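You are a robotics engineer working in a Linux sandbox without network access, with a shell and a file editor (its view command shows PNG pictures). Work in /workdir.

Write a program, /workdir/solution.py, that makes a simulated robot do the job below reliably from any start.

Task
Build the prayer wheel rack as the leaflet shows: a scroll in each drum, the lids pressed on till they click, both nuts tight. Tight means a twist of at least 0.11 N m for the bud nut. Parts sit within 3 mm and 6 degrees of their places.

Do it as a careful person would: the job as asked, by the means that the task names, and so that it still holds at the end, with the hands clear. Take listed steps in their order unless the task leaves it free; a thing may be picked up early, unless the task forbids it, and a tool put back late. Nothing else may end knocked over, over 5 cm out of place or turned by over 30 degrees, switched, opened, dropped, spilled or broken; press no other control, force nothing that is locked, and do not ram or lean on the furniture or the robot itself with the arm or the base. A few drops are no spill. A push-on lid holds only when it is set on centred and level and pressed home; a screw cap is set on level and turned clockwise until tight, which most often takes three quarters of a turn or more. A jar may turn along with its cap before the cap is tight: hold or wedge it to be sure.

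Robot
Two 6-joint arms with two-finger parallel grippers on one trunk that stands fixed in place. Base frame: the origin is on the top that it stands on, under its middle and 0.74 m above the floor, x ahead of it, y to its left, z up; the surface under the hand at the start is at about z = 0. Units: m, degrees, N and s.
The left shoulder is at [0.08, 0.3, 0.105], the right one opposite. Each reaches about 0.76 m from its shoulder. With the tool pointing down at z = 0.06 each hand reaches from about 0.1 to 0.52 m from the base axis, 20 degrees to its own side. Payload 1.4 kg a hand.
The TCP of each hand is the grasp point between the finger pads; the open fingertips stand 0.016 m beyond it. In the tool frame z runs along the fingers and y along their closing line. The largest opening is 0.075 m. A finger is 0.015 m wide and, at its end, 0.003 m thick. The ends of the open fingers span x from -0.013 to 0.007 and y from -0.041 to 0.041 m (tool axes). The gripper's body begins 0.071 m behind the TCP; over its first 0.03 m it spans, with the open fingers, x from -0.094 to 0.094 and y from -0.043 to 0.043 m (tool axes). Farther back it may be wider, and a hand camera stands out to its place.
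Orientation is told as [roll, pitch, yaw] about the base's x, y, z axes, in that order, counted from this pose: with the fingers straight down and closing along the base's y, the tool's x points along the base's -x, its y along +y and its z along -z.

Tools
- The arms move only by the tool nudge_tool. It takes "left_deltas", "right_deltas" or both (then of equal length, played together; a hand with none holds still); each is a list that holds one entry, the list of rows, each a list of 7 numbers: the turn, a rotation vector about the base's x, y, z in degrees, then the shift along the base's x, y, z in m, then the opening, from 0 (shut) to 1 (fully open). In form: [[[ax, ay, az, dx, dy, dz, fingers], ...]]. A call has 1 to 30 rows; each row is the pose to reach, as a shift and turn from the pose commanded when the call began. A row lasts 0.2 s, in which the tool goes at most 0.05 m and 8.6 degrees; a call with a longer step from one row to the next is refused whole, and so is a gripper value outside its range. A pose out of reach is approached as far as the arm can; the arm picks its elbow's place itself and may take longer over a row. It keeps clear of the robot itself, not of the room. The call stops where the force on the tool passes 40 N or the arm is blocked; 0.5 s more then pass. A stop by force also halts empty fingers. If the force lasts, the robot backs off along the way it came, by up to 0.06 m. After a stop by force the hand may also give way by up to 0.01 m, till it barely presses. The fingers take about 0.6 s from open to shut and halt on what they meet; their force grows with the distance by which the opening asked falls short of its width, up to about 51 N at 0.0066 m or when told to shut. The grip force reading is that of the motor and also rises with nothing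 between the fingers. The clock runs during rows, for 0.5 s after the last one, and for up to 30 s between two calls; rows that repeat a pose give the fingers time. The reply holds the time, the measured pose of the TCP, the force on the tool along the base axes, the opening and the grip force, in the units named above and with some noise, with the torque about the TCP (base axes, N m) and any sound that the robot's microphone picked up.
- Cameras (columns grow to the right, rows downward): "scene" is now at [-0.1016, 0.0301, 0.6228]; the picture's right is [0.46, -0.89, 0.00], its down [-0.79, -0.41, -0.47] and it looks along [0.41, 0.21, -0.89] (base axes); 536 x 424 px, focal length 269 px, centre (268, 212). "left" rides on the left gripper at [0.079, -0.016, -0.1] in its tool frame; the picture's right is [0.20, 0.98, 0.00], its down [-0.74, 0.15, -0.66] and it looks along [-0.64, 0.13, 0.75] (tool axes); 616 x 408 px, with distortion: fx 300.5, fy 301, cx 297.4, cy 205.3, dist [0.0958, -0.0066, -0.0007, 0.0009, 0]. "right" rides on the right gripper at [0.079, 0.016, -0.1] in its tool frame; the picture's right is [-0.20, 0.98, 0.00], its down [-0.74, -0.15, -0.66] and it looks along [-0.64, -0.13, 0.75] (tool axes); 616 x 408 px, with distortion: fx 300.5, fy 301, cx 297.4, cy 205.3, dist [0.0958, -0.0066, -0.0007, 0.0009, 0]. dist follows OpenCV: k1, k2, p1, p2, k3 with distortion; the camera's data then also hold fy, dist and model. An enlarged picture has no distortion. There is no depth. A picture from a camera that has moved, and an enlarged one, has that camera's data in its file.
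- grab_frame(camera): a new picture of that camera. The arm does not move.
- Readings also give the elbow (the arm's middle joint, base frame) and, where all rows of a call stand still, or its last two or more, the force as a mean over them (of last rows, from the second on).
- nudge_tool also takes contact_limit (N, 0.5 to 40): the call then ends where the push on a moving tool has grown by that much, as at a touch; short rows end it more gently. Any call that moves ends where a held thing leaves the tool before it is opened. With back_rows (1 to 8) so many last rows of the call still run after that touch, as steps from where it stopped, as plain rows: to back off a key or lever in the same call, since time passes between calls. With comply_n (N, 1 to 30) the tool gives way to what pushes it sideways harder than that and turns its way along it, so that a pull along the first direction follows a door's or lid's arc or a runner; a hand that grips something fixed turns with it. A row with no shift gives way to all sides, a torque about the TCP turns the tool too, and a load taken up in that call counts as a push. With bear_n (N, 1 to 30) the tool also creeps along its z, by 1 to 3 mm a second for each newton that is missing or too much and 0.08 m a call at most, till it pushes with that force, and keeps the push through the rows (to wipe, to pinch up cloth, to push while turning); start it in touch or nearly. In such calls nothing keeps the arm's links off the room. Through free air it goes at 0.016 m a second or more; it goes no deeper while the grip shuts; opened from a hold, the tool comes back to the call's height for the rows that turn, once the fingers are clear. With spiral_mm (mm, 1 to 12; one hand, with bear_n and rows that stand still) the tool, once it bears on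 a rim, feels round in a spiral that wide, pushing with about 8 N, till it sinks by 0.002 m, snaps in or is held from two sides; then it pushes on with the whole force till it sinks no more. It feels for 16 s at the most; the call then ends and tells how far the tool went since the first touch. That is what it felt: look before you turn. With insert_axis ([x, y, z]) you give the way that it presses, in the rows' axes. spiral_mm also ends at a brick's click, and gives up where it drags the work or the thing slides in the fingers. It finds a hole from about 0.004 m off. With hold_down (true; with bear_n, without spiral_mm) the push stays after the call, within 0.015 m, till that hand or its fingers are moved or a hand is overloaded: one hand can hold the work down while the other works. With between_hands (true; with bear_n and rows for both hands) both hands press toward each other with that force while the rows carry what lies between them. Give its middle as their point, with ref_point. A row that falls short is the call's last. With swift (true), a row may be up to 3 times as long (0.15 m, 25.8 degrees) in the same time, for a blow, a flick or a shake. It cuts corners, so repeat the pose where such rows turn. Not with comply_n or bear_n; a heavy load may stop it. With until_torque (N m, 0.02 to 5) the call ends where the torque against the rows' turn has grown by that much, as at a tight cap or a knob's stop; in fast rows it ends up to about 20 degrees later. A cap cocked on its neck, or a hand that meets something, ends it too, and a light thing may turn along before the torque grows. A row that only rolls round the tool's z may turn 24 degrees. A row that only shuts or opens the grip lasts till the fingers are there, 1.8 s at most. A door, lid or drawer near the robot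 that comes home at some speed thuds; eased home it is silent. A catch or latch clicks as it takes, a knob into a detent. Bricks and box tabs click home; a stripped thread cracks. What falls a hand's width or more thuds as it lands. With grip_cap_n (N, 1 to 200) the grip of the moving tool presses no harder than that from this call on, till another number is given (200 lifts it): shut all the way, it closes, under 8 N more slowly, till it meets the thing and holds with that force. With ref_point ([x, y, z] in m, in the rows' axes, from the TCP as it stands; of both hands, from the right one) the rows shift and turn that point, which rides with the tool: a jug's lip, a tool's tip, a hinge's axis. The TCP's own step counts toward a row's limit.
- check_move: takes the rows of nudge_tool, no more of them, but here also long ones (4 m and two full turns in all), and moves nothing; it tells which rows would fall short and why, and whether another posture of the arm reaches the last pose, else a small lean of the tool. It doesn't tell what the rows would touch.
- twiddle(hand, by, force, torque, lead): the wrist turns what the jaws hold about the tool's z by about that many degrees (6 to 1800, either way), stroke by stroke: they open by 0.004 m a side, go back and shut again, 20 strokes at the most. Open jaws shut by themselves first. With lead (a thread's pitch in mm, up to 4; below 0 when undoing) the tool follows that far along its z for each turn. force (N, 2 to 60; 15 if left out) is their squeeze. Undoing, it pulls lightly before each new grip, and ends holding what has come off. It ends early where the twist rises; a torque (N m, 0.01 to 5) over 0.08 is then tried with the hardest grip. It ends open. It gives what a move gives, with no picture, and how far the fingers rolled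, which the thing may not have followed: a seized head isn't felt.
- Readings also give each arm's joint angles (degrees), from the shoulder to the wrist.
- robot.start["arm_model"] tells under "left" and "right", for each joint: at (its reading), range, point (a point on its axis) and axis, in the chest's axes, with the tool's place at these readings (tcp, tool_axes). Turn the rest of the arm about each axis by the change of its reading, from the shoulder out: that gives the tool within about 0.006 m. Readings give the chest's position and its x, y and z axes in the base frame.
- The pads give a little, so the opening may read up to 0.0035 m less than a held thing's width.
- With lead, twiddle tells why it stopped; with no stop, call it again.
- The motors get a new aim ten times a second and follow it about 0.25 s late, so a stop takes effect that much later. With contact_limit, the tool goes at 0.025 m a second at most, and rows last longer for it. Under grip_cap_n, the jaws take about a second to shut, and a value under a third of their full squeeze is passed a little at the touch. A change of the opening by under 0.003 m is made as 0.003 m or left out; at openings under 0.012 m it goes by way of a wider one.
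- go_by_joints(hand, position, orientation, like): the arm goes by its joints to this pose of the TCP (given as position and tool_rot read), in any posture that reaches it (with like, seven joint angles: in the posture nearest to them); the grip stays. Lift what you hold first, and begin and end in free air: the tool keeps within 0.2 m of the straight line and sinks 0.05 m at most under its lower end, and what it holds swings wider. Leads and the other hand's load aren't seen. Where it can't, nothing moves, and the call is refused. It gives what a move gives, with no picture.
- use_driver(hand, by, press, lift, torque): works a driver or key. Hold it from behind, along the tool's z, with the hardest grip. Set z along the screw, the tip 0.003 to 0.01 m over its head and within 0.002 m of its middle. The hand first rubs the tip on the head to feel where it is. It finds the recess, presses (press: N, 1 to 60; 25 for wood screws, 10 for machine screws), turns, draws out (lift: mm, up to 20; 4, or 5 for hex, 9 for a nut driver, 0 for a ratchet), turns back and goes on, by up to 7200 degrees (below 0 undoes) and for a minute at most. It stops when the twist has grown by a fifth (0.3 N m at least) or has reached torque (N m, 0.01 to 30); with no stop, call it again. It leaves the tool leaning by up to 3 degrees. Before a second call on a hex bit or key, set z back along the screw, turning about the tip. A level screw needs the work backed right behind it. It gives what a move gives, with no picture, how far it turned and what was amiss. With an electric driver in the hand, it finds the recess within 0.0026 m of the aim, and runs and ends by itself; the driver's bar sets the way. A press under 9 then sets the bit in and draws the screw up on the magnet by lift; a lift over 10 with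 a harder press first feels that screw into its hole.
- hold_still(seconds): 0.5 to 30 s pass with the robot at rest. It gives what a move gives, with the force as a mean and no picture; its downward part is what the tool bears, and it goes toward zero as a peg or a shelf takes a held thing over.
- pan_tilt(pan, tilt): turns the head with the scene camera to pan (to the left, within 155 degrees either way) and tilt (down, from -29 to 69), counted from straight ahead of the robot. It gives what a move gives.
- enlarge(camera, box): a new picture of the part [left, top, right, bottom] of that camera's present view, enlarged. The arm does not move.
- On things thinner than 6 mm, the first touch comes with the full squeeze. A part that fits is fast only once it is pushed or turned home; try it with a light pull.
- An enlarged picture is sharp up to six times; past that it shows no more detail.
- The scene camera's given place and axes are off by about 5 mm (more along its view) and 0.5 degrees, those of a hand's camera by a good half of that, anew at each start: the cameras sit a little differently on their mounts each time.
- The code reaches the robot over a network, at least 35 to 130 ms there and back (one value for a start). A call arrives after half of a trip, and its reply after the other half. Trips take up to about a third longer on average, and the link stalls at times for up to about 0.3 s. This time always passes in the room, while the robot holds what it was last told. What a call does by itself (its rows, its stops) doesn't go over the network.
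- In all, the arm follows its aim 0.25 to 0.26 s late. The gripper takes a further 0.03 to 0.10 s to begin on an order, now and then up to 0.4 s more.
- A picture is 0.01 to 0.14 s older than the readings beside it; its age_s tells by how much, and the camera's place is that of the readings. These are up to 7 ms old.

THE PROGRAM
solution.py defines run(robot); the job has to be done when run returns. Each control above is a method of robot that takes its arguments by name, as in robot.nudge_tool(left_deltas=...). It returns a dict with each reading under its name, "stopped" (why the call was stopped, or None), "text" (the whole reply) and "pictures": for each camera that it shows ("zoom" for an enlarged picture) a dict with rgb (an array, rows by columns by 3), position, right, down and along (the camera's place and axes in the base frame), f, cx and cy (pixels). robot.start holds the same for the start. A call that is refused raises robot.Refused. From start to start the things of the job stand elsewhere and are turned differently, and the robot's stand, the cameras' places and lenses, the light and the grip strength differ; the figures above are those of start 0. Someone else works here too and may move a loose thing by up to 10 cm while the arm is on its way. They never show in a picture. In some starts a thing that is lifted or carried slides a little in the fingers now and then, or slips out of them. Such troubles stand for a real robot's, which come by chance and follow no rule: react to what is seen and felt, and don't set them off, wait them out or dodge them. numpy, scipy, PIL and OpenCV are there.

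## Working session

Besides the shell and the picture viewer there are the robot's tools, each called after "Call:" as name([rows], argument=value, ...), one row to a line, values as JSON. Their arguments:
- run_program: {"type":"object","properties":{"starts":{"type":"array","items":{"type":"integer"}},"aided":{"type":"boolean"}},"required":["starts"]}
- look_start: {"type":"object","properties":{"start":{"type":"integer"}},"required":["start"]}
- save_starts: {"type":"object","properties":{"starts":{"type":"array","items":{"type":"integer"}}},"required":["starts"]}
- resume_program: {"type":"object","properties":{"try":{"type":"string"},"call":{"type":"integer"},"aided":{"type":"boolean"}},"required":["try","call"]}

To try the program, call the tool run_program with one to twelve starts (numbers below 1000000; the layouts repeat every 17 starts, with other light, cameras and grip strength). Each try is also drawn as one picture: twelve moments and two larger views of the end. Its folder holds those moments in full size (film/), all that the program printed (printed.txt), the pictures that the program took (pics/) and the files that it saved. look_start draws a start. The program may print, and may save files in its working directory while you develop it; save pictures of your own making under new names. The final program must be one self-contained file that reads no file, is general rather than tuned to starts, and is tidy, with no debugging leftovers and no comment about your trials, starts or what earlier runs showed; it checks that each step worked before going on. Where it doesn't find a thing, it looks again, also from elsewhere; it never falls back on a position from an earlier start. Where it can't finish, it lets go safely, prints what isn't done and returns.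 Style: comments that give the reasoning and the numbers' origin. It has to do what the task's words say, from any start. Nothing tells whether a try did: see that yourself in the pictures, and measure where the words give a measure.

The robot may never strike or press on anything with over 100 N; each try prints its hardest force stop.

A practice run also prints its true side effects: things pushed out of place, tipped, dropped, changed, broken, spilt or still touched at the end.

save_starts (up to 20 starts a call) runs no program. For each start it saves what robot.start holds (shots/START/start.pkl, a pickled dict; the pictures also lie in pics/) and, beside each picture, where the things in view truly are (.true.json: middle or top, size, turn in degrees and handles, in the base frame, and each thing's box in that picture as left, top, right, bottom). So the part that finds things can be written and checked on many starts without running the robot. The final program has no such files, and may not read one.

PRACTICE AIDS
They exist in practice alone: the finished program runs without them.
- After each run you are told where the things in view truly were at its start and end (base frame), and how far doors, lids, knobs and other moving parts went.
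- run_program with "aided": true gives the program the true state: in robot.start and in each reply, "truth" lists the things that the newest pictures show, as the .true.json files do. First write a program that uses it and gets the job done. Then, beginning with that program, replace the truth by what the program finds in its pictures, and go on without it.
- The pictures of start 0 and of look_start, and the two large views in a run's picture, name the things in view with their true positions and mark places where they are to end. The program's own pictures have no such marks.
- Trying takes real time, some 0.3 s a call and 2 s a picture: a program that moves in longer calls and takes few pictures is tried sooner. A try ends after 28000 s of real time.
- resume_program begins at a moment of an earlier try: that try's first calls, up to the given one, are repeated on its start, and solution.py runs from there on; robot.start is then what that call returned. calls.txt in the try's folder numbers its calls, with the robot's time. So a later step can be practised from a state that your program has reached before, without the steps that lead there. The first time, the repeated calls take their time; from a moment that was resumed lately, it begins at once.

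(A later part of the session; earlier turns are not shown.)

```bash
cd /workdir; wc -l src/*.py dev/*.py; cat src/a_geometry.py src/b_vision.py
```

```text
   144 src/a_geometry.py
   325 src/b_vision.py
   127 src/c_models.py
   297 src/d_arm.py
   320 src/e_world.py
   340 src/f_plan.py
   297 src/g_skills.py
   180 src/h_job.py
    24 dev/collect.py
    26 dev/dims.py
     7 dev/ed.py
    93 dev/fake.py
    65 dev/hooks.py
    63 dev/kin.py
    47 dev/lib.py
    52 dev/plan_test.py
    12 dev/slides.py
    13 dev/t1.py
    12 dev/t10.py
    24 dev/t11.py
    38 dev/t12.py
    12 dev/t13.py
    38 dev/t14.py
    11 dev/t15.py
    40 dev/t16.py
    14 dev/t17.py
    11 dev/t18.py
    13 dev/t19.py
    20 dev/t2.py
    34 dev/t20.py
    16 dev/t21.py
    19 dev/t22.py
    14 dev/t23.py
    10 dev/t24.py
     8 dev/t25.py
     6 dev/t26.py
    27 dev/t27.py
    29 dev/t3.py
    26 dev/t30.py
    17 dev/t31.py
     7 dev/t32.py
    10 dev/t33.py
    12 dev/t34.py
     8 dev/t35.py
    24 dev/t36.py
    15 dev/t37.py
    39 dev/t4.py
    24 dev/t40.py
    51 dev/t41.py
     6 dev/t42.py
    43 dev/t5.py
    13 dev/t50.py
    20 dev/t51.py
    17 dev/t52.py
     7 dev/t6.py
    26 dev/t7.py
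    32 dev/t8.py
    15 dev/t9.py
   170 dev/vis.py
     5 dev/x_drum.py
    25 dev/x_fric.py
    31 dev/x_nut.py
    28 dev/x_probe.py
     4 dev/x_res.py
     4 dev/x_tmp.py
  3507 total
import contextlib
import copy
import itertools
import re

import cv2
import numpy as np
from scipy.spatial.transform import Rotation

inv, norm = np.linalg.inv, np.linalg.norm
MM = 1e-3
UP = np.array([0, 0, 1.0])


# ---------------------------------------------------------------------------------------------
# Rigid motions. A pose is a 4 x 4 matrix; a small step is (rotation vector in rad, shift in m).
# ---------------------------------------------------------------------------------------------

def unit(v):
    return v / np.maximum(norm(v, axis=-1, keepdims=True), 1e-12)


def ramp(x, lo, hi):
    return np.clip((x - lo) / (hi - lo), 0, 1)


def shift(x=0.0, y=0.0, z=0.0):
    T = np.eye(4)
    T[:3, 3] = x, y, z
    return T


def turn(axis, degrees):
    """Rotation about axis 0, 1 or 2; an array of angles gives an array of poses."""
    a = np.radians(degrees)
    i, j = (axis + 1) % 3, (axis + 2) % 3
    T = np.zeros(np.shape(a) + (4, 4))
    T[..., axis, axis] = T[..., 3, 3] = 1
    T[..., i, i] = T[..., j, j] = np.cos(a)
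    T[..., j, i] = np.sin(a)
    T[..., i, j] = -np.sin(a)
    return T


def step(d):
    T = shift(*d[3:])
    T[:3, :3] = Rotation.from_rotvec(d[:3]).as_matrix()
    return T


def gap(A, B):
    """The step, in A's axes, that leads from pose A to pose B."""
    T = inv(A) @ B
    return np.r_[Rotation.from_matrix(T[:3, :3]).as_rotvec(), T[:3, 3]]


def apply(T, P):
    return np.asarray(P, float) @ np.swapaxes(T[..., :3, :3], -1, -2) + (
        T[:3, 3] if T.ndim == 2 else T[..., None, :3, 3])


def miss(T, goal, point):
    """The turn, and the shift of a point that rides with T, that lead to the goal; in the base's axes."""
    return np.r_[Rotation.from_matrix(goal[:3, :3] @ T[:3, :3].T).as_rotvec(), apply(goal, point) - apply(T, point)]


def spread(degrees, mm):
    """Covariance of a step, from standard deviations (one number or one per axis)."""
    return np.diag(np.r_[np.radians(degrees) * np.ones(3), np.multiply(mm, MM) * np.ones(3)] ** 2)


def heading(v):
    return np.degrees(np.arctan2(v[..., 1], v[..., 0]))


# ---------------------------------------------------------------------------------------------
# Arm kinematics. The lengths are those of robot.start["arm_model"]. Joints, in degrees: base,
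# shoulder, elbow, wrist pitch, wrist yaw, roll, with the same signs for both arms.
# ---------------------------------------------------------------------------------------------

SIDE = {"left": 1, "right": -1}
SHOULDER, UPPER_ARM, FOREARM, ELBOW_BEND, WRIST = 0.02, 0.264, 0.25224, 13.76, 0.074
ROLL_TO_TCP = shift(0.044, 0, 0.1662)
DOWN = turn(1, 180)  # the tool at orientation [0, 0, 0]
LIMITS = np.array([[-148, -88, 14, -88, -88, -118], [148, 118, 175, 88, 88, 118]])


def base_of(hand):
    return np.array([0.06, 0.3 * SIDE[hand], 0.105])


def links(hand, q):
    """Poses of shoulder, elbow, wrist pitch, wrist yaw and TCP; q may be an array of postures."""
    q = np.asarray(q, float).T
    shoulder = shift(*base_of(hand)) @ turn(2, q[0]) @ shift(x=SHOULDER) @ turn(1, q[1])
    elbow = shoulder @ shift(z=UPPER_ARM) @ turn(1, q[2] - ELBOW_BEND)
    pitch = elbow @ shift(z=FOREARM) @ turn(1, q[3] + ELBOW_BEND - 180)
    yaw = pitch @ shift(z=-WRIST) @ turn(0, q[4])
    return shoulder, elbow, pitch, yaw, yaw @ turn(2, q[5]) @ DOWN @ ROLL_TO_TCP


def forward(hand, q):
    return links(hand, q)[-1]


def jacobian(hand, q):
    """The TCP's turn and shift (base axes) per radian of each joint; q may be an array of postures."""
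    shoulder, elbow, pitch, yaw, tool = links(hand, q)
    joints = ((shift(*base_of(hand)) + 0 * tool, 2), (shoulder, 1), (elbow, 1), (pitch, 1), (yaw, 0), (yaw, 2))
    return np.stack([np.concatenate([T[..., :3, k], np.cross(T[..., :3, k], (tool - T)[..., :3, 3])], -1)
                     for T, k in joints], -1)


def inverse(hand, T):
    """The posture (elbow up) for a TCP pose or an array of them; NaN where out of reach."""
    T = T @ inv(ROLL_TO_TCP) @ DOWN
    c = T[..., :3, 3] - base_of(hand)
    base = heading(c)
    M = turn(2, -base) @ T
    pitch = np.arctan2(M[..., 0, 2], M[..., 2, 2])
    r = np.hypot(c[..., 0], c[..., 1]) + WRIST * np.sin(pitch) - SHOULDER
    z = c[..., 2] + WRIST * np.cos(pitch)
    cosine = (r * r + z * z - UPPER_ARM ** 2 - FOREARM ** 2) / (2 * UPPER_ARM * FOREARM)
    bend = np.arccos(np.where(np.abs(cosine) <= 1, cosine, np.nan))
    lift = np.arctan2(r, z) - np.arctan2(FOREARM * np.sin(bend), UPPER_ARM + FOREARM * np.cos(bend))
    lift, elbow = np.degrees(lift), np.degrees(bend) + ELBOW_BEND
    return np.stack([base, lift, elbow, np.degrees(pitch) + 180 - lift - elbow,
                     np.degrees(np.arcsin(np.clip(-M[..., 1, 2], -1, 1))),
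                     np.degrees(np.arctan2(M[..., 1, 0], M[..., 1, 1]))], -1)


def room_in_joints(q):
    """Degrees left to the nearest joint limit; below 0 for a posture that can't be taken."""
    return np.nan_to_num(np.minimum(q - LIMITS[0], LIMITS[1] - q).min(-1), nan=-99)


def spare_reach(q):
    """How much farther the arm would reach with its elbow straight."""
    return (UPPER_ARM + FOREARM) * (1 - np.cos(np.radians(q[..., 2] - ELBOW_BEND) / 2))


def pointing(yaw, tilt):
    """Tool orientation with a level closing line, the fingers tilted from plumb toward yaw."""
    return turn(2, yaw) @ turn(1, -np.asarray(tilt)) @ DOWN


# ---------------------------------------------------------------------------------------------
# Pictures, and shapes whose outlines are fitted to them
# ---------------------------------------------------------------------------------------------

FAR = 3.0


def sample(image, uv):
    """Bilinear samples of an image at an array of pixel positions."""
    flat = uv.reshape(-1, 2).astype(np.float32)
    if not len(flat):
        return np.zeros(uv.shape[:-1] + image.shape[2:])
    rows = np.pad(flat, ((0, -len(flat) % 1024), (0, 0))).reshape(-1, 1024, 2)
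    out = cv2.remap(image, rows, None, cv2.INTER_LINEAR, borderMode=cv2.BORDER_REPLICATE)
    return out.reshape(-1, *image.shape[2:])[:len(flat)].reshape(uv.shape[:-1] + image.shape[2:])


class View:
    """A picture with its lens, and maps (0 to 1) of where it shows which material."""

    def __init__(self, picture):
        self.picture = picture  #DEV
        self.rgb = cv2.GaussianBlur(picture["rgb"].astype(np.float32), (0, 0), 0.6)
        self.size = np.array(self.rgb.shape[1::-1])
        self.f = np.array([picture["f"], picture.get("fy", picture["f"])])
        self.centre = np.array([picture["cx"], picture["cy"]]) - 0.5  # as an index, not a corner
        self.dist = np.array(picture.get("dist", np.zeros(5)), float)
        self.told = shift(*picture["position"])
        axes = np.array([picture["right"], picture["down"], picture["along"]]).T
        self.told[:3, :3] = Rotation.from_matrix(axes).as_matrix()
        # Ratios of the channels don't depend on the brightness. With u = log R/G, v = log G/B
        # the table is at (0.26, 0.38) give or take 0.06, grey and white near (0.05, 0.05), brass
        # and paper at v > 0.9, copper at u > 0.6, and lacquer, even with a sheen, at u > v + 0.2.
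        log = np.log(self.rgb + 4)
        u, v = log[..., 0] - log[..., 1], log[..., 1] - log[..., 2]
        gold = ramp(v, 0.55, 0.9)
        self.warmth, self.robot = u + v, np.full_like(u, FAR)  # how near the robot's body is
        self.maps = {"gold": gold,
                     "copper": np.maximum(gold, ramp(u, 0.4, 0.62) * ramp(v, 0.25, 0.45)),
                     "red": ramp(u - v, 0.03, 0.22) * ramp(u, 0.08, 0.18),
                     "black": ramp(self.rgb[..., 0], 110, 70) * ramp(u + v, 0.75, 0.5),
                     "wood": ((np.abs(u - 0.28) < 0.17) & (np.abs(v - 0.42) < 0.2)).astype(np.float32)}

    def project(self, P):
        """Pixels of points given in the camera's axes."""
        depth = np.maximum(P[..., 2], 1e-3)
        x, y = P[..., 0] / depth, P[..., 1] / depth
        k1, k2, p1, p2, _ = self.dist
        r2 = np.minimum(x * x + y * y, 4)
        k = 1 + r2 * (k1 + k2 * r2)
        return np.stack([x * k + 2 * p1 * x * y + p2 * (r2 + 2 * x * x),
                         y * k + p1 * (r2 + 2 * y * y) + 2 * p2 * x * y], -1) * self.f + self.centre

    def on_level(self, camera, uv, z):
        """Where the ray of a pixel meets the level z, or None."""
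        plain = np.reshape((uv - self.centre) / self.f, (1, 1, 2))
        ray = camera[:3, :3] @ np.r_[cv2.undistortPoints(plain, np.eye(3), self.dist).ravel(), 1]
        return camera[:3, 3] + ray * (z - camera[2, 3]) / ray[2] if ray[2] < -0.1 else None

    def inside(self, uv, margin=2):
        return ((uv > margin) & (uv < self.size - 1 - margin)).all(-1)

    def shows(self, uv, depth):
        return self.inside(uv) & (sample(self.robot, uv) > depth) & (depth > 0.02)


# Each shape gives its outline as seen from an eye (points, and the outward normals of the planes
# of sight through them), and tells which points it hides from that eye. Shapes are given in mm.

class Box:
    def __init__(self, centre, size, colour="red", bevel=0):
        self.centre, self.half = np.multiply(centre, MM), np.multiply(size, MM / 2)
        self.colour, self.bevel = colour, bevel * MM

    def outline(self, eye):
        e, core, P, N = eye - self.centre, self.half - self.bevel, [], []
        for k, a, b in itertools.product(range(3), (-1, 1), (-1, 1)):
            i, j = (k + 1) % 3, (k + 2) % 3
            if (e[i] * a > self.half[i]) != (e[j] * b > self.half[j]):
                count = max(2, round(self.half[k] / (2.5 * MM)))
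                Q = np.zeros((count, 3))
                Q[:, k] = ((np.arange(count) + 0.5) / count * 2 - 1) * (core[k] - MM)
                Q[:, i], Q[:, j] = a * core[i], b * core[j]
                n = unit(np.cross(np.eye(3)[k], Q - e))
                N.append(n * np.sign(n[:, i] * a + n[:, j] * b)[:, None])
                P.append(self.centre + Q + self.bevel * N[-1])
        return np.vstack(P + [np.zeros((0, 3))]), np.vstack(N + [np.zeros((0, 3))])

    def hides(self, eye, P, grow):
        d = eye - P + 1e-12
        a, b = (self.centre - self.half - grow - P) / d, (self.centre + self.half + grow - P) / d
        near, far = np.minimum(a, b).max(1), np.maximum(a, b).min(1)
        return (far > near) & (far > 0) & (near < 1)

    def distance(self, P):
        d = np.abs(P - self.centre) - self.half + self.bevel
        return norm(np.maximum(d, 0), axis=-1) + np.minimum(d.max(-1), 0) - self.bevel


class Turned:
    """A convex body of revolution; the profile lists (radius, height) from the bottom up. One can
    look into it from above through its bore. Its outline has a point every pitch."""

    def __init__(self, profile, colour, x=0, pitch=2, bore=0):
        self.r, self.z, self.bore = *np.transpose(profile) * MM, bore * MM
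        self.centre, self.colour, self.pitch = np.array([x * MM, 0, 0]), colour, pitch * MM

    def outline(self, eye):
        e, r, z = eye - self.centre, self.r, self.z
        # Each face (bottom, the bands, top) is seen up to some angle round from the eye's side.
        # A band ends there in a straight edge; a corner ring shows between two such angles.
        n = np.vstack([[0, -1], unit(np.c_[np.diff(z), -np.diff(r)]), [0, 1]])
        cosine = (n[:, 0] * np.r_[r[0], r] - n[:, 1] * (e[2] - np.r_[z[0], z])) / np.maximum(
            n[:, 0] * norm(e[:2]), 1e-9)
        end, rows = np.arccos(np.clip(cosine, -1, 1)), []  # angle, radius, height, tangent
        for k in range(len(r)):
            count = round(abs(end[k + 1] - end[k]) * r[k] / self.pitch)
            rows += [(end[k] + (end[k + 1] - end[k]) * (i + 0.5) / count, r[k], z[k], 0, 1, 0)
                     for i in range(count)]
            if k + 1 < len(r) and abs(cosine[k + 1]) < 1:
                dr, dz = r[k + 1] - r[k], z[k + 1] - z[k]
                count = round(np.hypot(dr, dz) / self.pitch)
                rows += [(end[k + 1], r[k] + dr * (i + 0.5) / count, z[k] + dz * (i + 0.5) / count,
                          dr, 0, dz) for i in range(count)]
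        rows = np.reshape(rows, (-1, 6))
        rows = np.vstack([rows, rows * [-1, 1, 1, 1, 1, 1]])
        a = np.arctan2(e[1], e[0]) + rows[:, 0]
        out = np.c_[np.cos(a), np.sin(a), 0 * a]
        Q = rows[:, 1:2] * out + rows[:, 2:3] * UP
        N = unit(np.cross(rows[:, 3:4] * out + rows[:, 4:5] * np.cross(UP, out) + rows[:, 5:] * UP, Q - e))
        return self.centre + Q, N * np.sign(((Q - z.mean() * UP) * N).sum(1))[:, None]

    def beyond(self, p):
        """How far points, counted from its centre, lie outside the profile (negative inside)."""
        return np.hypot(p[..., 0], p[..., 1]) - np.interp(p[..., 2], self.z, self.r)

    def hides(self, eye, P, grow):
        p, d = P - self.centre, eye - P + 1e-12
        a, b = (d[:, :2] ** 2).sum(1), (p[:, :2] * d[:, :2]).sum(1)
        root = np.sqrt(np.maximum(b * b - a * ((p[:, :2] ** 2).sum(1) - (self.r.max() + grow) ** 2), 0))
        low, high = (self.z[0] - grow - p[:, 2]) / d[:, 2], (self.z[-1] + grow - p[:, 2]) / d[:, 2]
        near = np.maximum(np.maximum((-b - root) / a, np.minimum(low, high)), 0)
        far = np.minimum(np.minimum((-b + root) / a, np.maximum(low, high)), 1)
        t = near[:, None] + (far - near)[:, None] * np.linspace(0.03, 0.97, 7)
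        rays = p[:, None] + t[..., None] * d[:, None]
        solid = (self.beyond(rays) < grow) & (norm(rays[..., :2], axis=-1) > self.bore - grow)
        return (far > near) & solid.any(1)

    def distance(self, P):
        p = P - self.centre
        d = np.stack([self.beyond(p), np.maximum(self.z[0] - p[..., 2], p[..., 2] - self.z[-1])], -1)
        return norm(np.maximum(d, 0), axis=-1) + np.minimum(d.max(-1), 0)


class Ring:
    """A circle that shows as a plain edge from above (facing 1) or from below (facing -1)."""
    colour = "plain"

    def __init__(self, r, z, x=0, facing=1):
        self.r, self.centre, self.facing = r * MM, np.array([x, 0, z]) * MM, facing

    def outline(self, eye):
        count = max(12, round(np.pi * self.r / MM)) * int((eye - self.centre)[2] * self.facing > 0)
        a = np.linspace(0, 2 * np.pi, count, endpoint=False)
        out = np.c_[np.cos(a), np.sin(a), 0 * a]
        Q = self.centre + self.r * out
        N = unit(np.cross(np.cross(UP, out), Q - eye))
        return Q, N * np.sign((N * out).sum(1))[:, None]

    def hides(self, eye, P, grow):
        return np.zeros(len(P), bool)

    def distance(self, P):
        return np.ones(P.shape[:-1])


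class Wedge:
    """A length of one finger between two sections, each (z, x back, x front, y inside, y outside)."""

    def __init__(self, sections, width, side, colour):
        self.corners = np.array([[(back, inner, z), (front, inner, z), (front, outer, z), (back, outer, z)]
                                 for z, back, front, inner, outer in sections]) * MM
        self.corners[..., 1] = side * (self.corners[..., 1] + width / 2)
        a, b = self.corners
        self.middle, self.colour = self.corners.mean((0, 1)), colour
        normals = np.vstack([unit(np.cross(np.roll(a, -1, 0) - a, b - a)), UP, UP])
        points = np.vstack([a, a[0], b[0]])
        self.normals = normals * np.sign(((points - self.middle) * normals).sum(1))[:, None]
        self.levels = (self.normals * points).sum(1)

    def outline(self, eye):
        seen, (a, b) = self.normals @ eye > self.levels, self.corners
        lines = [(a[k], b[k]) for k in range(4) if seen[k] != seen[k - 1 if k else 3]]
        lines += [(a[k], a[(k + 1) % 4]) for k in range(4) if seen[k] != seen[4] and a[0, 2] > 0.015]
        P, N = [np.zeros((0, 3))], [np.zeros((0, 3))]
        for start, end in lines:
            count = max(2, round(norm(end - start) / (1.5 * MM)))
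            P.append(start + (end - start) * ((np.arange(count) + 0.5) / count)[:, None])
            n = unit(np.cross(end - start, P[-1] - eye))
            N.append(n * np.sign(((P[-1] - self.middle) * n).sum(1))[:, None])
        return np.vstack(P), np.vstack(N)

    def hides(self, eye, P, grow):
        rate = (eye - P) @ self.normals.T + 1e-12
        t = (self.levels + grow - P @ self.normals.T) / rate
        near, far = np.where(rate < 0, t, 0).max(1), np.where(rate > 0, t, 1).min(1)
        return far > np.maximum(near, 0)


def outline(shapes, T, others=()):
    """Visible outline points, normals and materials of a model that stands at T before the camera.
    others lists what may hide it, as (pose before the camera, shapes)."""
    eye = inv(T)[:3, 3]
    pieces = [(i, *shape.outline(eye)) for i, shape in enumerate(shapes) if shape.colour]
    P, N = np.vstack([p[1] for p in pieces]), np.vstack([p[2] for p in pieces])
    owner = np.concatenate([np.full(len(p[1]), p[0]) for p in pieces])
    C = np.array([shapes[i].colour for i in owner], str)
    before, keep = P + unit(eye - P) * 2 * MM, np.ones(len(P), bool)
    behind = P + 0.5 * (P - eye) + 1.2 * MM * N  # an edge doesn't show against its own material
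    for i, shape in enumerate(shapes):
        alike = (C == shape.colour) & (shape.colour in ("red", "copper", "gold"))
        keep &= (owner == i) | ~shape.hides(eye, np.where(alike[:, None], behind, before), 0.2 * MM)
    for pose, screen in others:
        far_eye, far_points = inv(pose)[:3, 3], apply(inv(pose) @ T, before)
        for shape in screen:
            keep &= ~shape.hides(far_eye, far_points, 0.6 * MM)
    return P[keep], N[keep], C[keep]


def in_pixels(view, T, P, N):
    """Outline points in the picture: pixels, normals, pixels per step of the model, and if in view."""
    points, normals, tiny = apply(T, P), N @ T[:3, :3].T, 1e-5
    uv = view.project(points)
    along = unit(view.project(points + tiny * np.cross(normals, unit(points))) - uv)
    n = np.c_[along[:, 1], -along[:, 0]]
    rate = ((view.project(points + tiny * normals) - uv) * n).sum(1)[:, None] / tiny
    return uv, n * np.sign(rate), np.c_[np.cross(P, N), N] * np.abs(rate), view.shows(uv, points[:, 2])


def search(view, shapes, T, cov, others=(), seed=0, rounds=6, count=400):
    """Coarse pose (model to camera): an annealed random search, within the covariance cov, for the
    outline that has the model's material on its inner side and not on its outer side."""
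    rng, root, colour = np.random.default_rng(seed), np.linalg.cholesky(cov), shapes[0].colour
    X = np.zeros((1, 6))
    for level in range(rounds):
        best, width = T @ step(root @ X[0]), 0.5 ** level
        P, N, C = outline(shapes, best, others if level > 1 else ())
        pick = np.flatnonzero(C == colour)
        pick = pick[::max(1, len(pick) // 120)]
        uv, n, J, shown = in_pixels(view, best, P[pick], N[pick])
        if shown.sum() < 5:
            break
        doubt = np.sqrt(np.median(((J[shown] @ root) ** 2).sum(1))) * width
        blur = max(1.0, min(0.3 * doubt, 0.2 * np.ptp(uv[shown], axis=0).min()))
        if doubt < 0.7:
            break
        image = cv2.GaussianBlur(view.maps[colour], (0, 0), 0.7 * blur)
        X = np.vstack([X, X[rng.integers(len(X), size=count)] + rng.normal(size=(count, 6)) * width])
        D = X @ root.T
        R = T[:3, :3] @ Rotation.from_rotvec(D[:, :3]).as_matrix()
        U = view.project(P[pick] @ R.transpose(0, 2, 1) + apply(T, D[:, 3:])[:, None])
        contrast = (sample(image, U - 1.3 * blur * n) - sample(image, U + 1.3 * blur * n)) * view.inside(U, 0)
        score = contrast.sum(1) / max(shown.sum(), 0.3 * len(pick)) - 0.004 * (X ** 2).sum(1)
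        X = X[np.argsort(-score)[:count // (20 if level < rounds // 2 else 60)]]
    return T @ step(root @ X[0])


def edges(view, uv, n, C, reach):
    """The four likeliest edges along each normal: their offsets in pixels and their weights."""
    d = np.arange(-reach - 3, reach + 3.01, 0.5)
    line, across = uv[:, None] + d[:, None] * n[:, None], np.c_[-n[:, 1], n[:, 0]][:, None]
    rgb = sum(sample(view.rgb, line + k * across) for k in (-1.2, 0, 1.2)) / 3
    change, light = norm(rgb[:, 8:-4] - rgb[:, 4:-8], axis=2), rgb.mean(2) + 25
    inner, outer, fits = light[:, 2:-10], light[:, 10:-2], np.ones(change.shape)
    contrast, warmth = change / np.sqrt(inner * outer), sample(view.warmth, line)
    warmer = warmth[:, 2:-10] - warmth[:, 10:-2]
    for colour in set(C):
        k = C == colour
        if colour in view.maps:  # that material inside, and best another one outside
            m = sample(view.maps[colour], line[k])
            fits[k] = 0.25 * m[:, 1:-11] + 0.75 * np.clip(m[:, 1:-11] - m[:, 11:-1], -0.3, 1)
        if colour == "gold":  # where brass mirrors something pale, it is still the warmer side
            fits[k] = np.maximum(fits[k], 0.5 * ramp(warmer[k], 0.15, 0.45))
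        if colour == "steel":  # greyer than what lies behind it
            fits[k] = ramp(warmer[k], 0.02, -0.12)
    weight = np.maximum(fits, 0) * contrast / (contrast + 0.12) * view.inside(line[:, 6:-6], 1)
    before, here, after = change[:, :-2], change[:, 1:-1], change[:, 2:]
    weight = weight[:, 1:-1] * ((here >= before) & (here > after))
    offset = d[7:-7] + 0.25 * (before - after) / np.minimum(before - 2 * here + after, -1e-6)
    offset += (0.4 * (outer - inner) / (outer + inner))[:, 1:-1]  # blur lets the light side grow
    best = np.argsort(-weight, 1)[:, :4]
    return np.take_along_axis(offset, best, 1), np.take_along_axis(weight, best, 1)


def fit(view, shapes, T, prior, cov, others=()):
    """Fine pose from the edges near the outline at T, weighed against the pose prior (covariance
    cov). Returns the pose, its covariance, the share of the outline found and its point count."""
    # A seventh unknown lets blur and shading swell the whole outline by some 0.3 pixels, which
    # would otherwise pass for nearness. In close views the model's own error outweighs the pixel.
    W, reaches = np.pad(inv(cov), (0, 1)) + np.diag([0] * 6 + [0.3 ** -2]), [7, 4, 3]
    fuzz = np.clip(0.25 * MM * view.f[0] / norm(T[:3, 3]), 1, 2.5)
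    for _ in range(9):
        reach = fuzz * reaches[0]
        P, N, C = outline(shapes, T, others)
        uv, n, J, shown = in_pixels(view, T, P, N)
        if shown.sum() < 8:
            return T, cov, 0.0, 0
        offset, weight = edges(view, uv[shown], n[shown], C[shown], reach)
        J, x, off_prior = np.c_[J, C != "plain"][shown], np.zeros(7), np.r_[gap(prior, T), 0]
        for sigma in np.geomspace(0.45 * reach, 0.16 * reach, 6):
            w = weight * np.exp(-0.5 * ((offset - (J @ x)[:, None]) / sigma) ** 2)
            w /= w.sum(1, keepdims=True) + 0.08
            found = w.sum(1)
            # Neighbouring points err alike, so each counts as twice as noisy as it is.
            H = J.T @ (J * found[:, None]) / (2 * sigma) ** 2 + W
            x = np.linalg.solve(H, J.T @ (w * offset).sum(1) / (2 * sigma) ** 2 - W @ off_prior)
        T = T @ step(x[:6])
        if np.abs(J[:, :6] @ x[:6]).max() < 0.3 * reach:  # settled at this reach
            reaches.pop(0)
            if not reaches:
                break
    fit.last = dict(P=P[shown], M=N[shown], C=C[shown], J=J, w=found, swell=x[6], sigma=sigma, res=(w * offset).sum(1) / np.maximum(found, 1e-9) - J @ x)  #DEV
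    return T, inv(H)[:6, :6], found.mean(), len(found)
```

```bash
cd /workdir; cat src/c_models.py src/d_arm.py
```

```text
# ---------------------------------------------------------------------------------------------
# The things of the job and the robot's body, in mm. The sizes were measured by fitting these very
# shapes to close pictures. A model's origin is the middle of its underside.
# ---------------------------------------------------------------------------------------------

SPINDLES, STUDS = (-76, 0, 76), (-128, 128)
SPINDLE_TOP, STUD_TOP = 118, 131
NUT_ENTERS = 3.8  # how far a nut goes over its stud before the thread has to be turned
PRESSES = (8, 14, 20, 26, 31, 36)  # N; a lid takes 5 to 25, and the joints' friction some more
TURNS = 9  # at most; at a pitch of 1 mm the rest of the way takes about six
TIGHT = 0.19  # N m: the 0.11 that is asked for, and more than twice the readings' noise on top

SHAPES = {
    "stand": [Box((0, 0, 13.85), (290, 83.8, 24.3), bevel=2)]
    + [Box((x, 0, 66.25), (22.3, 22.3, 80.5), bevel=2) for x in STUDS]
    + [Turned([(2.7, 106.5), (2.7, 128.8), (1.6, 130.3)], "steel", x) for x in STUDS]
    + [Turned([(2.55, 26), (2.55, 114.8), (0.8, 117.7)], "steel", x, pitch=3) for x in SPINDLES],
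    "bush": [Turned([(10, 0), (10, 9)], "gold", pitch=1.2), Ring(4, 9)],
    "drum": [Turned([(26.85, 40.5), (26.85, 45.9), (25.75, 48.4)], "copper", bore=23.5),
             Turned([(25.35, 0), (26.85, 2.2), (26.85, 8)], "copper", bore=23.5),
             Turned([(25.75, 8), (25.75, 40.5)], "copper", bore=23.5), Ring(23.55, 48.4)],
    "scroll": [Turned([(18.3, 0), (19.35, 1), (19.35, 36.1), (18, 37.4)], "gold"), Ring(3.45, 35.5)],
    "lid": [Turned([(26.95, 5.5), (26.95, 8.9), (9, 13.4)], "gold"), Turned([(22.1, 0), (23.3, 5.5)], "gold"),
            Turned([(9, 9), (9, 25), (7.65, 26)], "plain", pitch=1.5), Ring(3, 26)],
    "rail": [Box((0, 0, 7.5), (290.3, 30.2, 15))] + [Ring(3.3, 15, x) for x in SPINDLES]
    + [Ring(3.7, 15, x) for x in STUDS],
    "nut": [Turned([(10.4, 0), (12.95, 3.2), (12.9, 11.8), (5.4, 21.8), (0.65, 27.3)], "gold", pitch=1.5)],
}


class Kind:
    """How one kind of part is held and where it goes. Lengths are given in mm, the grip in N."""

    def __init__(self, name, places, seat, height, width, low, pad, grip):
        self.name, self.places, self.grip = name, places, grip
        self.seat, self.height = seat * MM, height * MM  # its underside on the stand; its height
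        self.width, self.low = width * MM, low * MM  # width where it is held; fingertips' height
        self.pad = np.array([pad[0], 0, pad[1]]) * MM  # the point of the pads that meets its axis
        self.tip = (STUD_TOP if name in ("rail", "nut") else SPINDLE_TOP) * MM
        self.rest = self.tip - NUT_ENTERS * MM if name == "nut" else self.seat  # where it is let go


# In the leaflet's order. Drum and scroll are held high, so that they hang plumb and the scroll can
# be let well into its drum; a lid is held by its knob.
KINDS = {kind.name: kind for kind in (
    Kind("bush", SPINDLES, 26, 9, 20, 2.5, (-1, 11), 20),
    Kind("drum", SPINDLES, 35, 48, 52, 27, (-5, 5), 30),
    Kind("scroll", SPINDLES, 38.2, 37, 38, 24, (-2, 10), 12),
    Kind("lid", SPINDLES, 77, 26, 18, 15.5, (-1, 11), 30),
    Kind("rail", (0,), 106.4, 15, 30, 3, (-2, 10), 45),
    Kind("nut", STUDS, 121.4, 27, 25.5, 3, (-1, 11), 40))}


def assembly(done):
    """The stand's shapes with those of the finished parts, given as (name, place). The rail serves
    as a landmark too; the others only hide things, for the drums' bright bands mislead a fit."""
    shapes = list(SHAPES["stand"])
    for name, place in done:
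        if ({"bush": "drum", "scroll": "lid"}.get(name), place) not in done:  # else it is covered
            for shape in map(copy.copy, SHAPES[name]):
                shape.centre = shape.centre + (place * MM, 0, KINDS[name].seat)
                shape.colour = shape.colour if name == "rail" else None
                shapes.append(shape)
    return shapes


OPEN = 0.075
FINGER = [(15.5, -5.4, 5.5, 0, 2.8), (2.5, -17.5, 5.6, 0, 5.0), (-11.6, -30.1, 5.6, 0.85, 7.55),
          (-40.5, -56.7, 5.5, 2.7, 19.8), (-62, -85, 5.5, 3.5, 29)]


def finger_shapes(width):
    wedges = [Wedge(FINGER[i:i + 2], width, side, "black" if i < 3 else None)
              for side in (-1, 1) for i in range(4)]
    return wedges + [Box((-38, 0, -80), (106, 70 + width / MM, 40), None)]


def chain(start, end, radius, count):
    """Balls (x, y, z, radius) along a line."""
    return np.c_[np.linspace(start, end, count), np.full(count, radius)]


def hand_balls(hand, width):
    """The hand as balls in tool axes. Their radii include a margin that grows away from the tips."""
    balls, table = [], np.array(FINGER)[::-1]
    for z in (15.5, 9, 2.5, -4, -11.6, -19, -26, -33, -40.5, -51, -62):
        back, front, _, thick = (np.interp(z, table[:, 0], table[:, k]) for k in range(1, 5))
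        for side in (-1, 1):
            y = side * (width / 2 / MM + thick / 2)
            inset = min(thick / 2, (front - back) / 4)
            balls.append(chain((back + inset, y, z), (front - inset, y, z), thick / 2 + 0.5,
                               2 + int((front - back) / max(thick, 9))))
    balls += [chain((x, -36, -84), (x, 36, -84), 17, 5) for x in (-84, -64, -44, -24, -4)]
    balls += [chain((-44, 0, -120), (-44, 0, -165), 38, 3), chain((15, 0, -125), (65, 0, -115), 12, 4),
              [(89, -16 * SIDE[hand], -111, 25)]]  # motor, the camera's stalk, the camera
    return np.vstack(balls) * MM


def part_balls(name):
    if name == "rail":
        return np.vstack([chain((-138, y, 7.5), (138, y, 7.5), 8.5, 15) for y in (-7, 7)]) * MM
    kind = KINDS[name]
    r = 0.027 if name == "lid" else kind.width / 2
    return np.array([(r * np.cos(a), r * np.sin(a), z, MM) for a in np.radians(range(0, 360, 45))
                     for z in (0, min(kind.height, r))] + [(0, 0, 0, MM)])


# The robot's own body, as large as it is taken to be by check_move, to whose answers these numbers
# were fitted: the arms' feet and columns, and the head's post, which leans back from the origin.
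FEET = [Box((60, y, 0), (62, 203, 114), bevel=15) for y in (-300, 300)]
FIXED_BALLS = np.vstack([(60, y, z, r) for y in (-300, 300) for z, r in ((45, 34), (99, 56))]
                        + [chain((16, 0, 50), (-150, 0, 440), 22, 17), chain((-16, 0, 0), (-16, 0, 27), 58, 2)]) * MM


def link_balls(hand, q):
    """Balls for the upper arm (the first six), forearm and wrist; q may be an array of postures."""
    shoulder, elbow, pitch, yaw, tool = links(hand, q)
    pieces = [(shoulder, chain((-8, 0, 40), (-8, 0, 264), 41, 6)), (elbow, chain((-55, 0, 14), (-40, 0, 75), 48, 2)),
              (elbow, chain((-32, 0, 120), (0, 0, 252), 45, 4)), (yaw, chain((0, 0, 0), (0, 0, 0), 45, 1))]
    return np.concatenate([carried(T, balls * MM) for T, balls in pieces], -2)


def carried(T, balls):
    points = apply(T, balls[:, :3])
    return np.concatenate([points, np.broadcast_to(balls[:, 3:], points.shape[:-1] + (1,))], -1)


# ---------------------------------------------------------------------------------------------
# What is known only roughly: joint zeros, camera mounts and the things' poses share one Kalman
# filter, so that every picture improves both the things' places and the arm that took it.
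# ---------------------------------------------------------------------------------------------

class Setback(Exception):
    """A step didn't work out; the job looks again and tries anew."""


class Belief:
    def __init__(self):
        self.x, self.P = np.zeros(0), np.zeros((0, 0))

    def add(self, cov):
        slot = len(self.x) + np.arange(len(cov))
        self.x, self.P = np.pad(self.x, (0, len(cov))), np.pad(self.P, (0, len(cov)))
        self.loosen(slot, cov)
        return slot

    def loosen(self, slot, cov, keep=1.0):
        """Keep that share of what is known about these numbers, and add new doubt."""
        keep = keep * np.ones(len(slot))
        self.x[slot] *= keep
        self.P[slot] *= keep[:, None]
        self.P[:, slot] *= keep
        self.P[np.ix_(slot, slot)] += cov

    def predict(self, pose, slots):
        """For a function that gives a pose: its value, its slope and its covariance."""
        T, J, tiny = pose(), np.zeros((6, len(self.x))), 1e-5
        for i in np.unique(slots):
            self.x[i] += tiny
            J[:, i] = gap(T, pose()) / tiny
            self.x[i] -= tiny
        return T, J, J @ self.P @ J.T + spread(0.03, 0.1)

    def learn(self, pose, J, before, T, after):
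        """Take in that this pose, expected with covariance before, is T with covariance after."""
        gain = self.P @ J.T @ inv(before)
        for _ in range(3):  # repeated, since the first errors are too large for one linear step
            self.x += gain @ gap(pose(), T)
        self.P -= gain @ (before - after) @ gain.T
        self.P = (self.P + self.P.T) / 2

    def impose(self, pose, slots, T, cov):
        """Take in that a pose is T, to within the covariance cov."""
        prior, J, before = self.predict(pose, slots)
        after = inv(inv(before) + inv(cov))
        self.learn(pose, J, before, prior @ step(after @ inv(cov) @ gap(prior, T)), after)


def on_table(mm, degrees=0.1):
    """Covariance of something that stands flat, its place and heading known that well."""
    return spread((0.1, 0.1, degrees), (mm, mm, 0.15))


class Thing:
    """A rigid thing whose pose is given in that of its carrier: the table, the stand or an arm."""

    def __init__(self, belief, name, pose, cov):
        self.belief, self.name, self.shapes = belief, name, SHAPES[name]
        self.kind, self.size = KINDS.get(name), 0.16 if name in ("stand", "rail") else 0.045
        self.carrier, self.anchor, self.slot = None, pose, belief.add(cov)
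        self.place = None  # where on the stand it sits
        # Highlights lead a fit astray alike in every picture: in tilt (rad) and in distance (as a
        # share of it), and most of all on the small, faceted nut.
        shine = {"nut": 1, "stand": 0.005, "rail": 0.005}.get(name, 0.17)
        self.bias = belief.add(np.diag([0.05, 0.05, 0.022]) ** 2 * shine ** 2)

    def local(self):
        return self.anchor @ step(self.belief.x[self.slot])

    def pose(self):
        return self.carrier.pose() @ self.local() if self.carrier else self.local()

    def seen(self, camera):
        """Its pose before a camera as a fit would find it."""
        middle, (roll, pitch, far) = shift(z=self.kind.height / 2 if self.kind else 0), self.belief.x[self.bias]
        T = inv(camera) @ self.pose() @ middle @ step([roll, pitch, 0, 0, 0, 0])
        return shift(*far * T[:3, 3]) @ T @ inv(middle)

    def slots(self):
        return np.r_[self.slot, self.carrier.slots()] if self.carrier else self.slot

    def put(self, carrier, local, cov):
        self.carrier, self.anchor = carrier, local
        self.belief.loosen(self.slot, cov, keep=0)


# Friction lets each joint trail its command by LAG degrees, and by LOADED more for each metre of
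# lever that the arm's weight has on it (both measured by reversing). The joints' stiffness, in
# N m per radian, comes from the force readings with the fingers on the table.
LAG, LOADED = np.array([0.4, 0.2, 0.2, 0.85, 0.8, 0.85]), np.array([0, 3.6, 3.6, 2.2, 1.5, 0])
STIFFNESS = np.array([80, 80, 80, 10, 10, 10])
# What an arm's readings leave out, as standard deviations (from pictures of a known thing in many
# postures). Fixed: the joints' zeros (degrees), their sag (degrees per metre of lever) and a shift
# of the tool (m). Changing as the arm moves: the joints' play (degrees) and a further drift (m).
ZERO, SAG, OFFSET = np.array([1.5, 2.5, 3, 4, 3, 3]), np.full(4, 4.0), np.full(3, 0.03)
PLAY, DRIFT = np.array([0.22, 0.12, 0.12, 0.2, 0.25, 0.3]), np.full(3, 0.002)


class Arm:
    """One arm. Postures q are motor readings; poses are where the tool is believed to be truly."""

    def __init__(self, rig, hand):
        self.rig, self.belief, self.hand = rig, rig.belief, hand
        # The fingertips are read to some millimetres in front of the arm, whatever the joints' errors.
        front = inverse(hand, shift(0.35, 0.3 * SIDE[hand], 0.1) @ DOWN)
        cov = np.diag(np.r_[ZERO, SAG, OFFSET, PLAY, DRIFT] ** 2)
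        H = jacobian(hand, front)[3:] @ np.radians(self.effects(front))
        self.unknown = cov - cov @ H.T @ inv(H @ cov @ H.T + np.eye(3) * 0.007 ** 2) @ H @ cov
        self.slot = self.belief.add(self.unknown)
        self.mount = self.belief.add(spread(0.35, (2.5, 2.5, 4)))
        self.q, self.load, self.opening, self.lag = None, None, 1.0, np.zeros((2, 6))
        self.aim, self.shunned = None, []  # the pose it is working at, and those at which that failed
        self.take(rig.robot.start)
        self.command, self.told, self.adrift = self.q.copy(), self.reading, False
        self.lens = inv(self.reading) @ View(rig.robot.start["pictures"][hand]).told

    def take(self, reply):
        """Take over the readings of a reply."""
        j, side = reply[self.hand + "_joint angles"], SIDE[self.hand]
        q = np.array([-side * j[0], j[1], j[3], j[4], side * (j[5] - 90), side * j[6]])
        self.reading = shift(*reply[self.hand + "_position"])
        self.reading[:3, :3] = Rotation.from_euler(
            "xyz", reply[self.hand + "_tool_rot"], degrees=True).as_matrix() @ DOWN[:3, :3]
        if self.q is not None and np.abs(q - self.q).max() > 0.15:
            moved = np.abs(q - self.q)
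            keep = np.exp(-np.r_[moved / 10, np.full(3, (norm(moved) / 50) ** 1.5)])
            fresh = np.r_[PLAY, DRIFT] ** 2 * (1 - keep ** 2) + np.r_[np.minimum(moved, 0.6 * PLAY), 0, 0, 0] ** 2
            self.belief.loosen(self.slot[-9:], np.diag(fresh), keep)
        self.q, self.angles, self.here, self.width = q, list(j), self.effects(q), reply[self.hand + "_gripper_width"]
        self.force, self.torque = np.array(reply[self.hand + "_ft_force"]), np.array(reply[self.hand + "_torque"])

    def levers(self, q):
        """For each joint, the lever that the weight of the arm beyond it has on it."""
        points = [T[..., :3, 3] for T in links(self.hand, q)]
        axes = jacobian(self.hand, q)[..., :3, :]
        levers = [(np.cross(UP, np.mean(points[i + 1:], 0) - points[i]) * axes[..., i + 1]).sum(-1) for i in range(4)]
        return np.stack([0 * levers[0], *levers, 0 * levers[0]], -1)

    def leads(self, q):
        """By how much a command has to lead each joint to turn it down (first row) or up."""
        levers = self.levers(q)
        half = LAG + LOADED * np.abs(levers)
        return np.array([-half, half]) - 0.2 * LOADED * levers + self.lag

    def effects(self, q):
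        """How many degrees each joint truly differs from its reading, per unit of each unknown."""
        J = jacobian(self.hand, q)
        Jt, sags = np.swapaxes(J, -1, -2), self.levers(q)[..., None, 1:5]
        shifts = np.degrees(np.linalg.solve(Jt @ J + np.eye(6) * 0.03 ** 2, Jt[..., 3:]))
        own = np.broadcast_to(np.eye(6), J.shape)
        return np.concatenate([own, own[..., 1:5] * sags, shifts, own, shifts], -1)

    def true(self, q):
        return q + self.effects(q) @ self.belief.x[self.slot]

    def pose(self):
        return forward(self.hand, self.q + self.here @ self.belief.x[self.slot])

    def slots(self):
        return self.slot

    def balls(self):
        return np.vstack([link_balls(self.hand, self.true(self.q)),
                          carried(self.pose(), hand_balls(self.hand, self.width))])

    def posture(self, T):
        """The readings at which the tool truly is at T (or at each of an array of poses)."""
        wanted = inverse(self.hand, T)
        fine = np.isfinite(wanted).all(-1)
        q = wanted[fine]
        for _ in range(5 if len(q) else 0):
            q = q + wanted[fine] - self.true(q)
        wanted[fine] = q
        return wanted

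    def rows(self, commands):
        poses = forward(self.hand, commands)
        turns = Rotation.from_matrix(poses[:, :3, :3] @ self.told[:3, :3].T).as_rotvec(degrees=True)
        return [np.c_[turns, poses[:, :3, 3] - self.told[:3, 3], np.full(len(poses), self.opening)].tolist()]

    def spaced(self, postures, stride=0.047, degrees=8.2, start=None):
        """The postures, with as many between them as keep each row within these steps."""
        out = [self.command if start is None else start]
        for q in postures:
            for count in itertools.count(1):
                way = np.linspace(out[-1], q, count + 1)
                T = forward(self.hand, way)
                turned = Rotation.from_matrix(T[1:, :3, :3] @ T[:-1, :3, :3].transpose(0, 2, 1)).magnitude()
                if norm(np.diff(T[:, :3, 3], axis=0), axis=1).max() <= stride and turned.max() <= np.radians(degrees):
                    break
            out += list(way[1:])
        return np.array(out[1:])

    def reachable(self, commands):
        """How many of these commands the robot would carry out before it has to keep clear of itself."""
        reply = self.rig.call("check_move", **{self.hand + "_deltas": self.rows(commands)})
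        short = re.search(r"fall short: row (\d+)", reply["text"])
        if short: log("SHORT", self.hand, len(commands), commands[int(short[1]) - 1], reply["text"][:200])  #DEV
        return int(short[1]) - 1 if short else len(commands)

    def nudge(self, commands, **options):
        reply = self.rig.call("nudge_tool", **{self.hand + "_deltas": self.rows(commands)}, **options)
        self.command, self.told = commands[-1], forward(self.hand, commands[-1])
        if reply["stopped"]:
            self.lose_track()
            raise Setback(f"the {self.hand} arm stopped: {reply['stopped']}")

    def send(self, commands, **options):
        """Give joint commands as rows, as far as the robot can follow them; tells if it could. A row
        that fell short would leave it unknown from which pose the next ones count."""
        commands = self.spaced(np.clip(commands, LIMITS[0] + 0.3, LIMITS[1] - 0.3))
        for part in np.array_split(commands, (len(commands) + 29) // 30):
            count = self.reachable(part)
            if count:
                self.nudge(part[:count], **options)
            if count < len(part):
                return False
        return True

    def lose_track(self):
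        """Rows count from the last command, and a call that ends early leaves that near the tool."""
        self.command, self.told, self.adrift = self.q.copy(), self.reading, True

    def regain_track(self):
        """A move by joints goes to an absolute pose, so that the command is known again."""
        if self.adrift:
            T = forward(self.hand, self.q)
            angles = Rotation.from_matrix((T @ DOWN)[:3, :3]).as_euler("xyz", degrees=True)
            command = self.q.copy()
            self.rig.call("go_by_joints", hand=self.hand, position=T[:3, 3].tolist(),
                          orientation=angles.tolist(), like=self.angles)
            self.command, self.told, self.adrift = command, T, False
            log("regained", self.hand, self.command - self.q)  #DEV

    def follow(self, path, learn=0.35, **options):
        """Pass through postures. Each joint's command leads by its friction lag, so that it arrives.
        In free air the lags are corrected by the share learn of what is left, and a path that can't
        be followed is a Setback. With learn = 0 the arm may meet something, and goes as far as it can."""
        within = np.logical_and.accumulate(room_in_joints(np.array(path)) > 0)
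        if learn and not within.all():
            raise Setback("a pose is out of reach")
        path = np.vstack([self.q, np.array(path)[within]])
        lead, commands, way, true = self.command - self.q, [self.command], np.zeros(6), self.true(path)
        for i in range(1, len(path)):
            ahead = true[i:] - true[i - 1]
            far = np.abs(ahead) > 0.12  # a joint with less to go is better left where it sticks
            first = np.sign(ahead[far.argmax(0), range(6)]) * far.any(0)
            way = np.where(first != 0, first, way)
            lead = np.where(way == 0, lead, np.where(way > 0, *self.leads(path[i])[::-1]))
            commands.append(path[i] + lead - np.where(way != 0, 0, true[i] - true[0]))
        whole = self.send(commands[1:] + commands[-1:], **options)
        left = path[-1] - self.q
        log("follow", self.hand, "miss", -left, "mm", (forward(self.hand, self.q) - forward(self.hand, path[-1]))[:3, 3] / MM, "way", way, "" if whole and within.all() else "CUT")  #DEV
        if learn:
            error = gap(forward(self.hand, self.q), forward(self.hand, path[-1]))
            if not whole or norm(error[:3]) > np.radians(4) or norm(error[3:]) > 0.02:
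                raise Setback(f"the {self.hand} arm fell short")
            for j in np.flatnonzero((true[-1] - true[max(len(true) - 3, 0)]) * way > 0.45):
                side = int(way[j] > 0)
                self.lag[side, j] = np.clip(self.lag[side, j] + learn * np.clip(left[j], -1, 1), -0.8, 0.8)

    def line(self, goal, stride=0.012, learn=0.35):
        """Take the tool straight to a pose, by that far a row."""
        start = self.pose()
        d = gap(start, goal)
        count = int(max(norm(d[3:]) / stride, norm(d[:3]) / (3 * stride))) + 1
        self.follow(self.posture(np.array([start @ step(d * t) for t in np.linspace(0, 1, count + 1)[1:]])), learn)

    def swing(self, postures):
        """Go through postures by the joints, easing off at the end so as not to overshoot."""
        path = self.spaced(postures, 0.04, 7.5, self.q)
        last = np.vstack([self.q, path])[-2]
        self.follow(np.vstack([path[:-1], last + 0.6 * (path[-1] - last), path[-1]]))

    def settle(self, goal):
        """Arrive at a pose to about 0.5 mm. Small steps are lost in the friction, so the tool backs
        off upward and comes in with every joint turning, each the way it goes on as the tool sinks."""
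        q, above = self.posture(np.array([goal, shift(z=5 * MM) @ goal]))
        side = np.where(np.abs(above - q) > 0.05, np.sign(above - q), np.where(self.command > self.q, -1, 1))
        back = side * np.maximum(np.abs(above - q), 0.6)
        self.follow([q + back, q + back, q + back / 2, q], learn=0.6)

    def bearing(self, q, point, force):
        """What has to be added to a command for a point of the tool to bear down with that force."""
        lever = forward(self.hand, self.true(q))[..., :3, :3] @ point
        wrench = -force * np.concatenate([np.cross(lever, UP), UP + 0 * lever], -1)
        return np.degrees((wrench[..., None] * jacobian(self.hand, self.true(q))).sum(-2) / STIFFNESS)

    def set_fingers(self, width, force=None):
        """Open to a width, or with a width of 0 grip with that force."""
        self.opening = min(width / OPEN, 1.0)
        self.nudge(self.command[None], **({"grip_cap_n": force} if force else {}))
```

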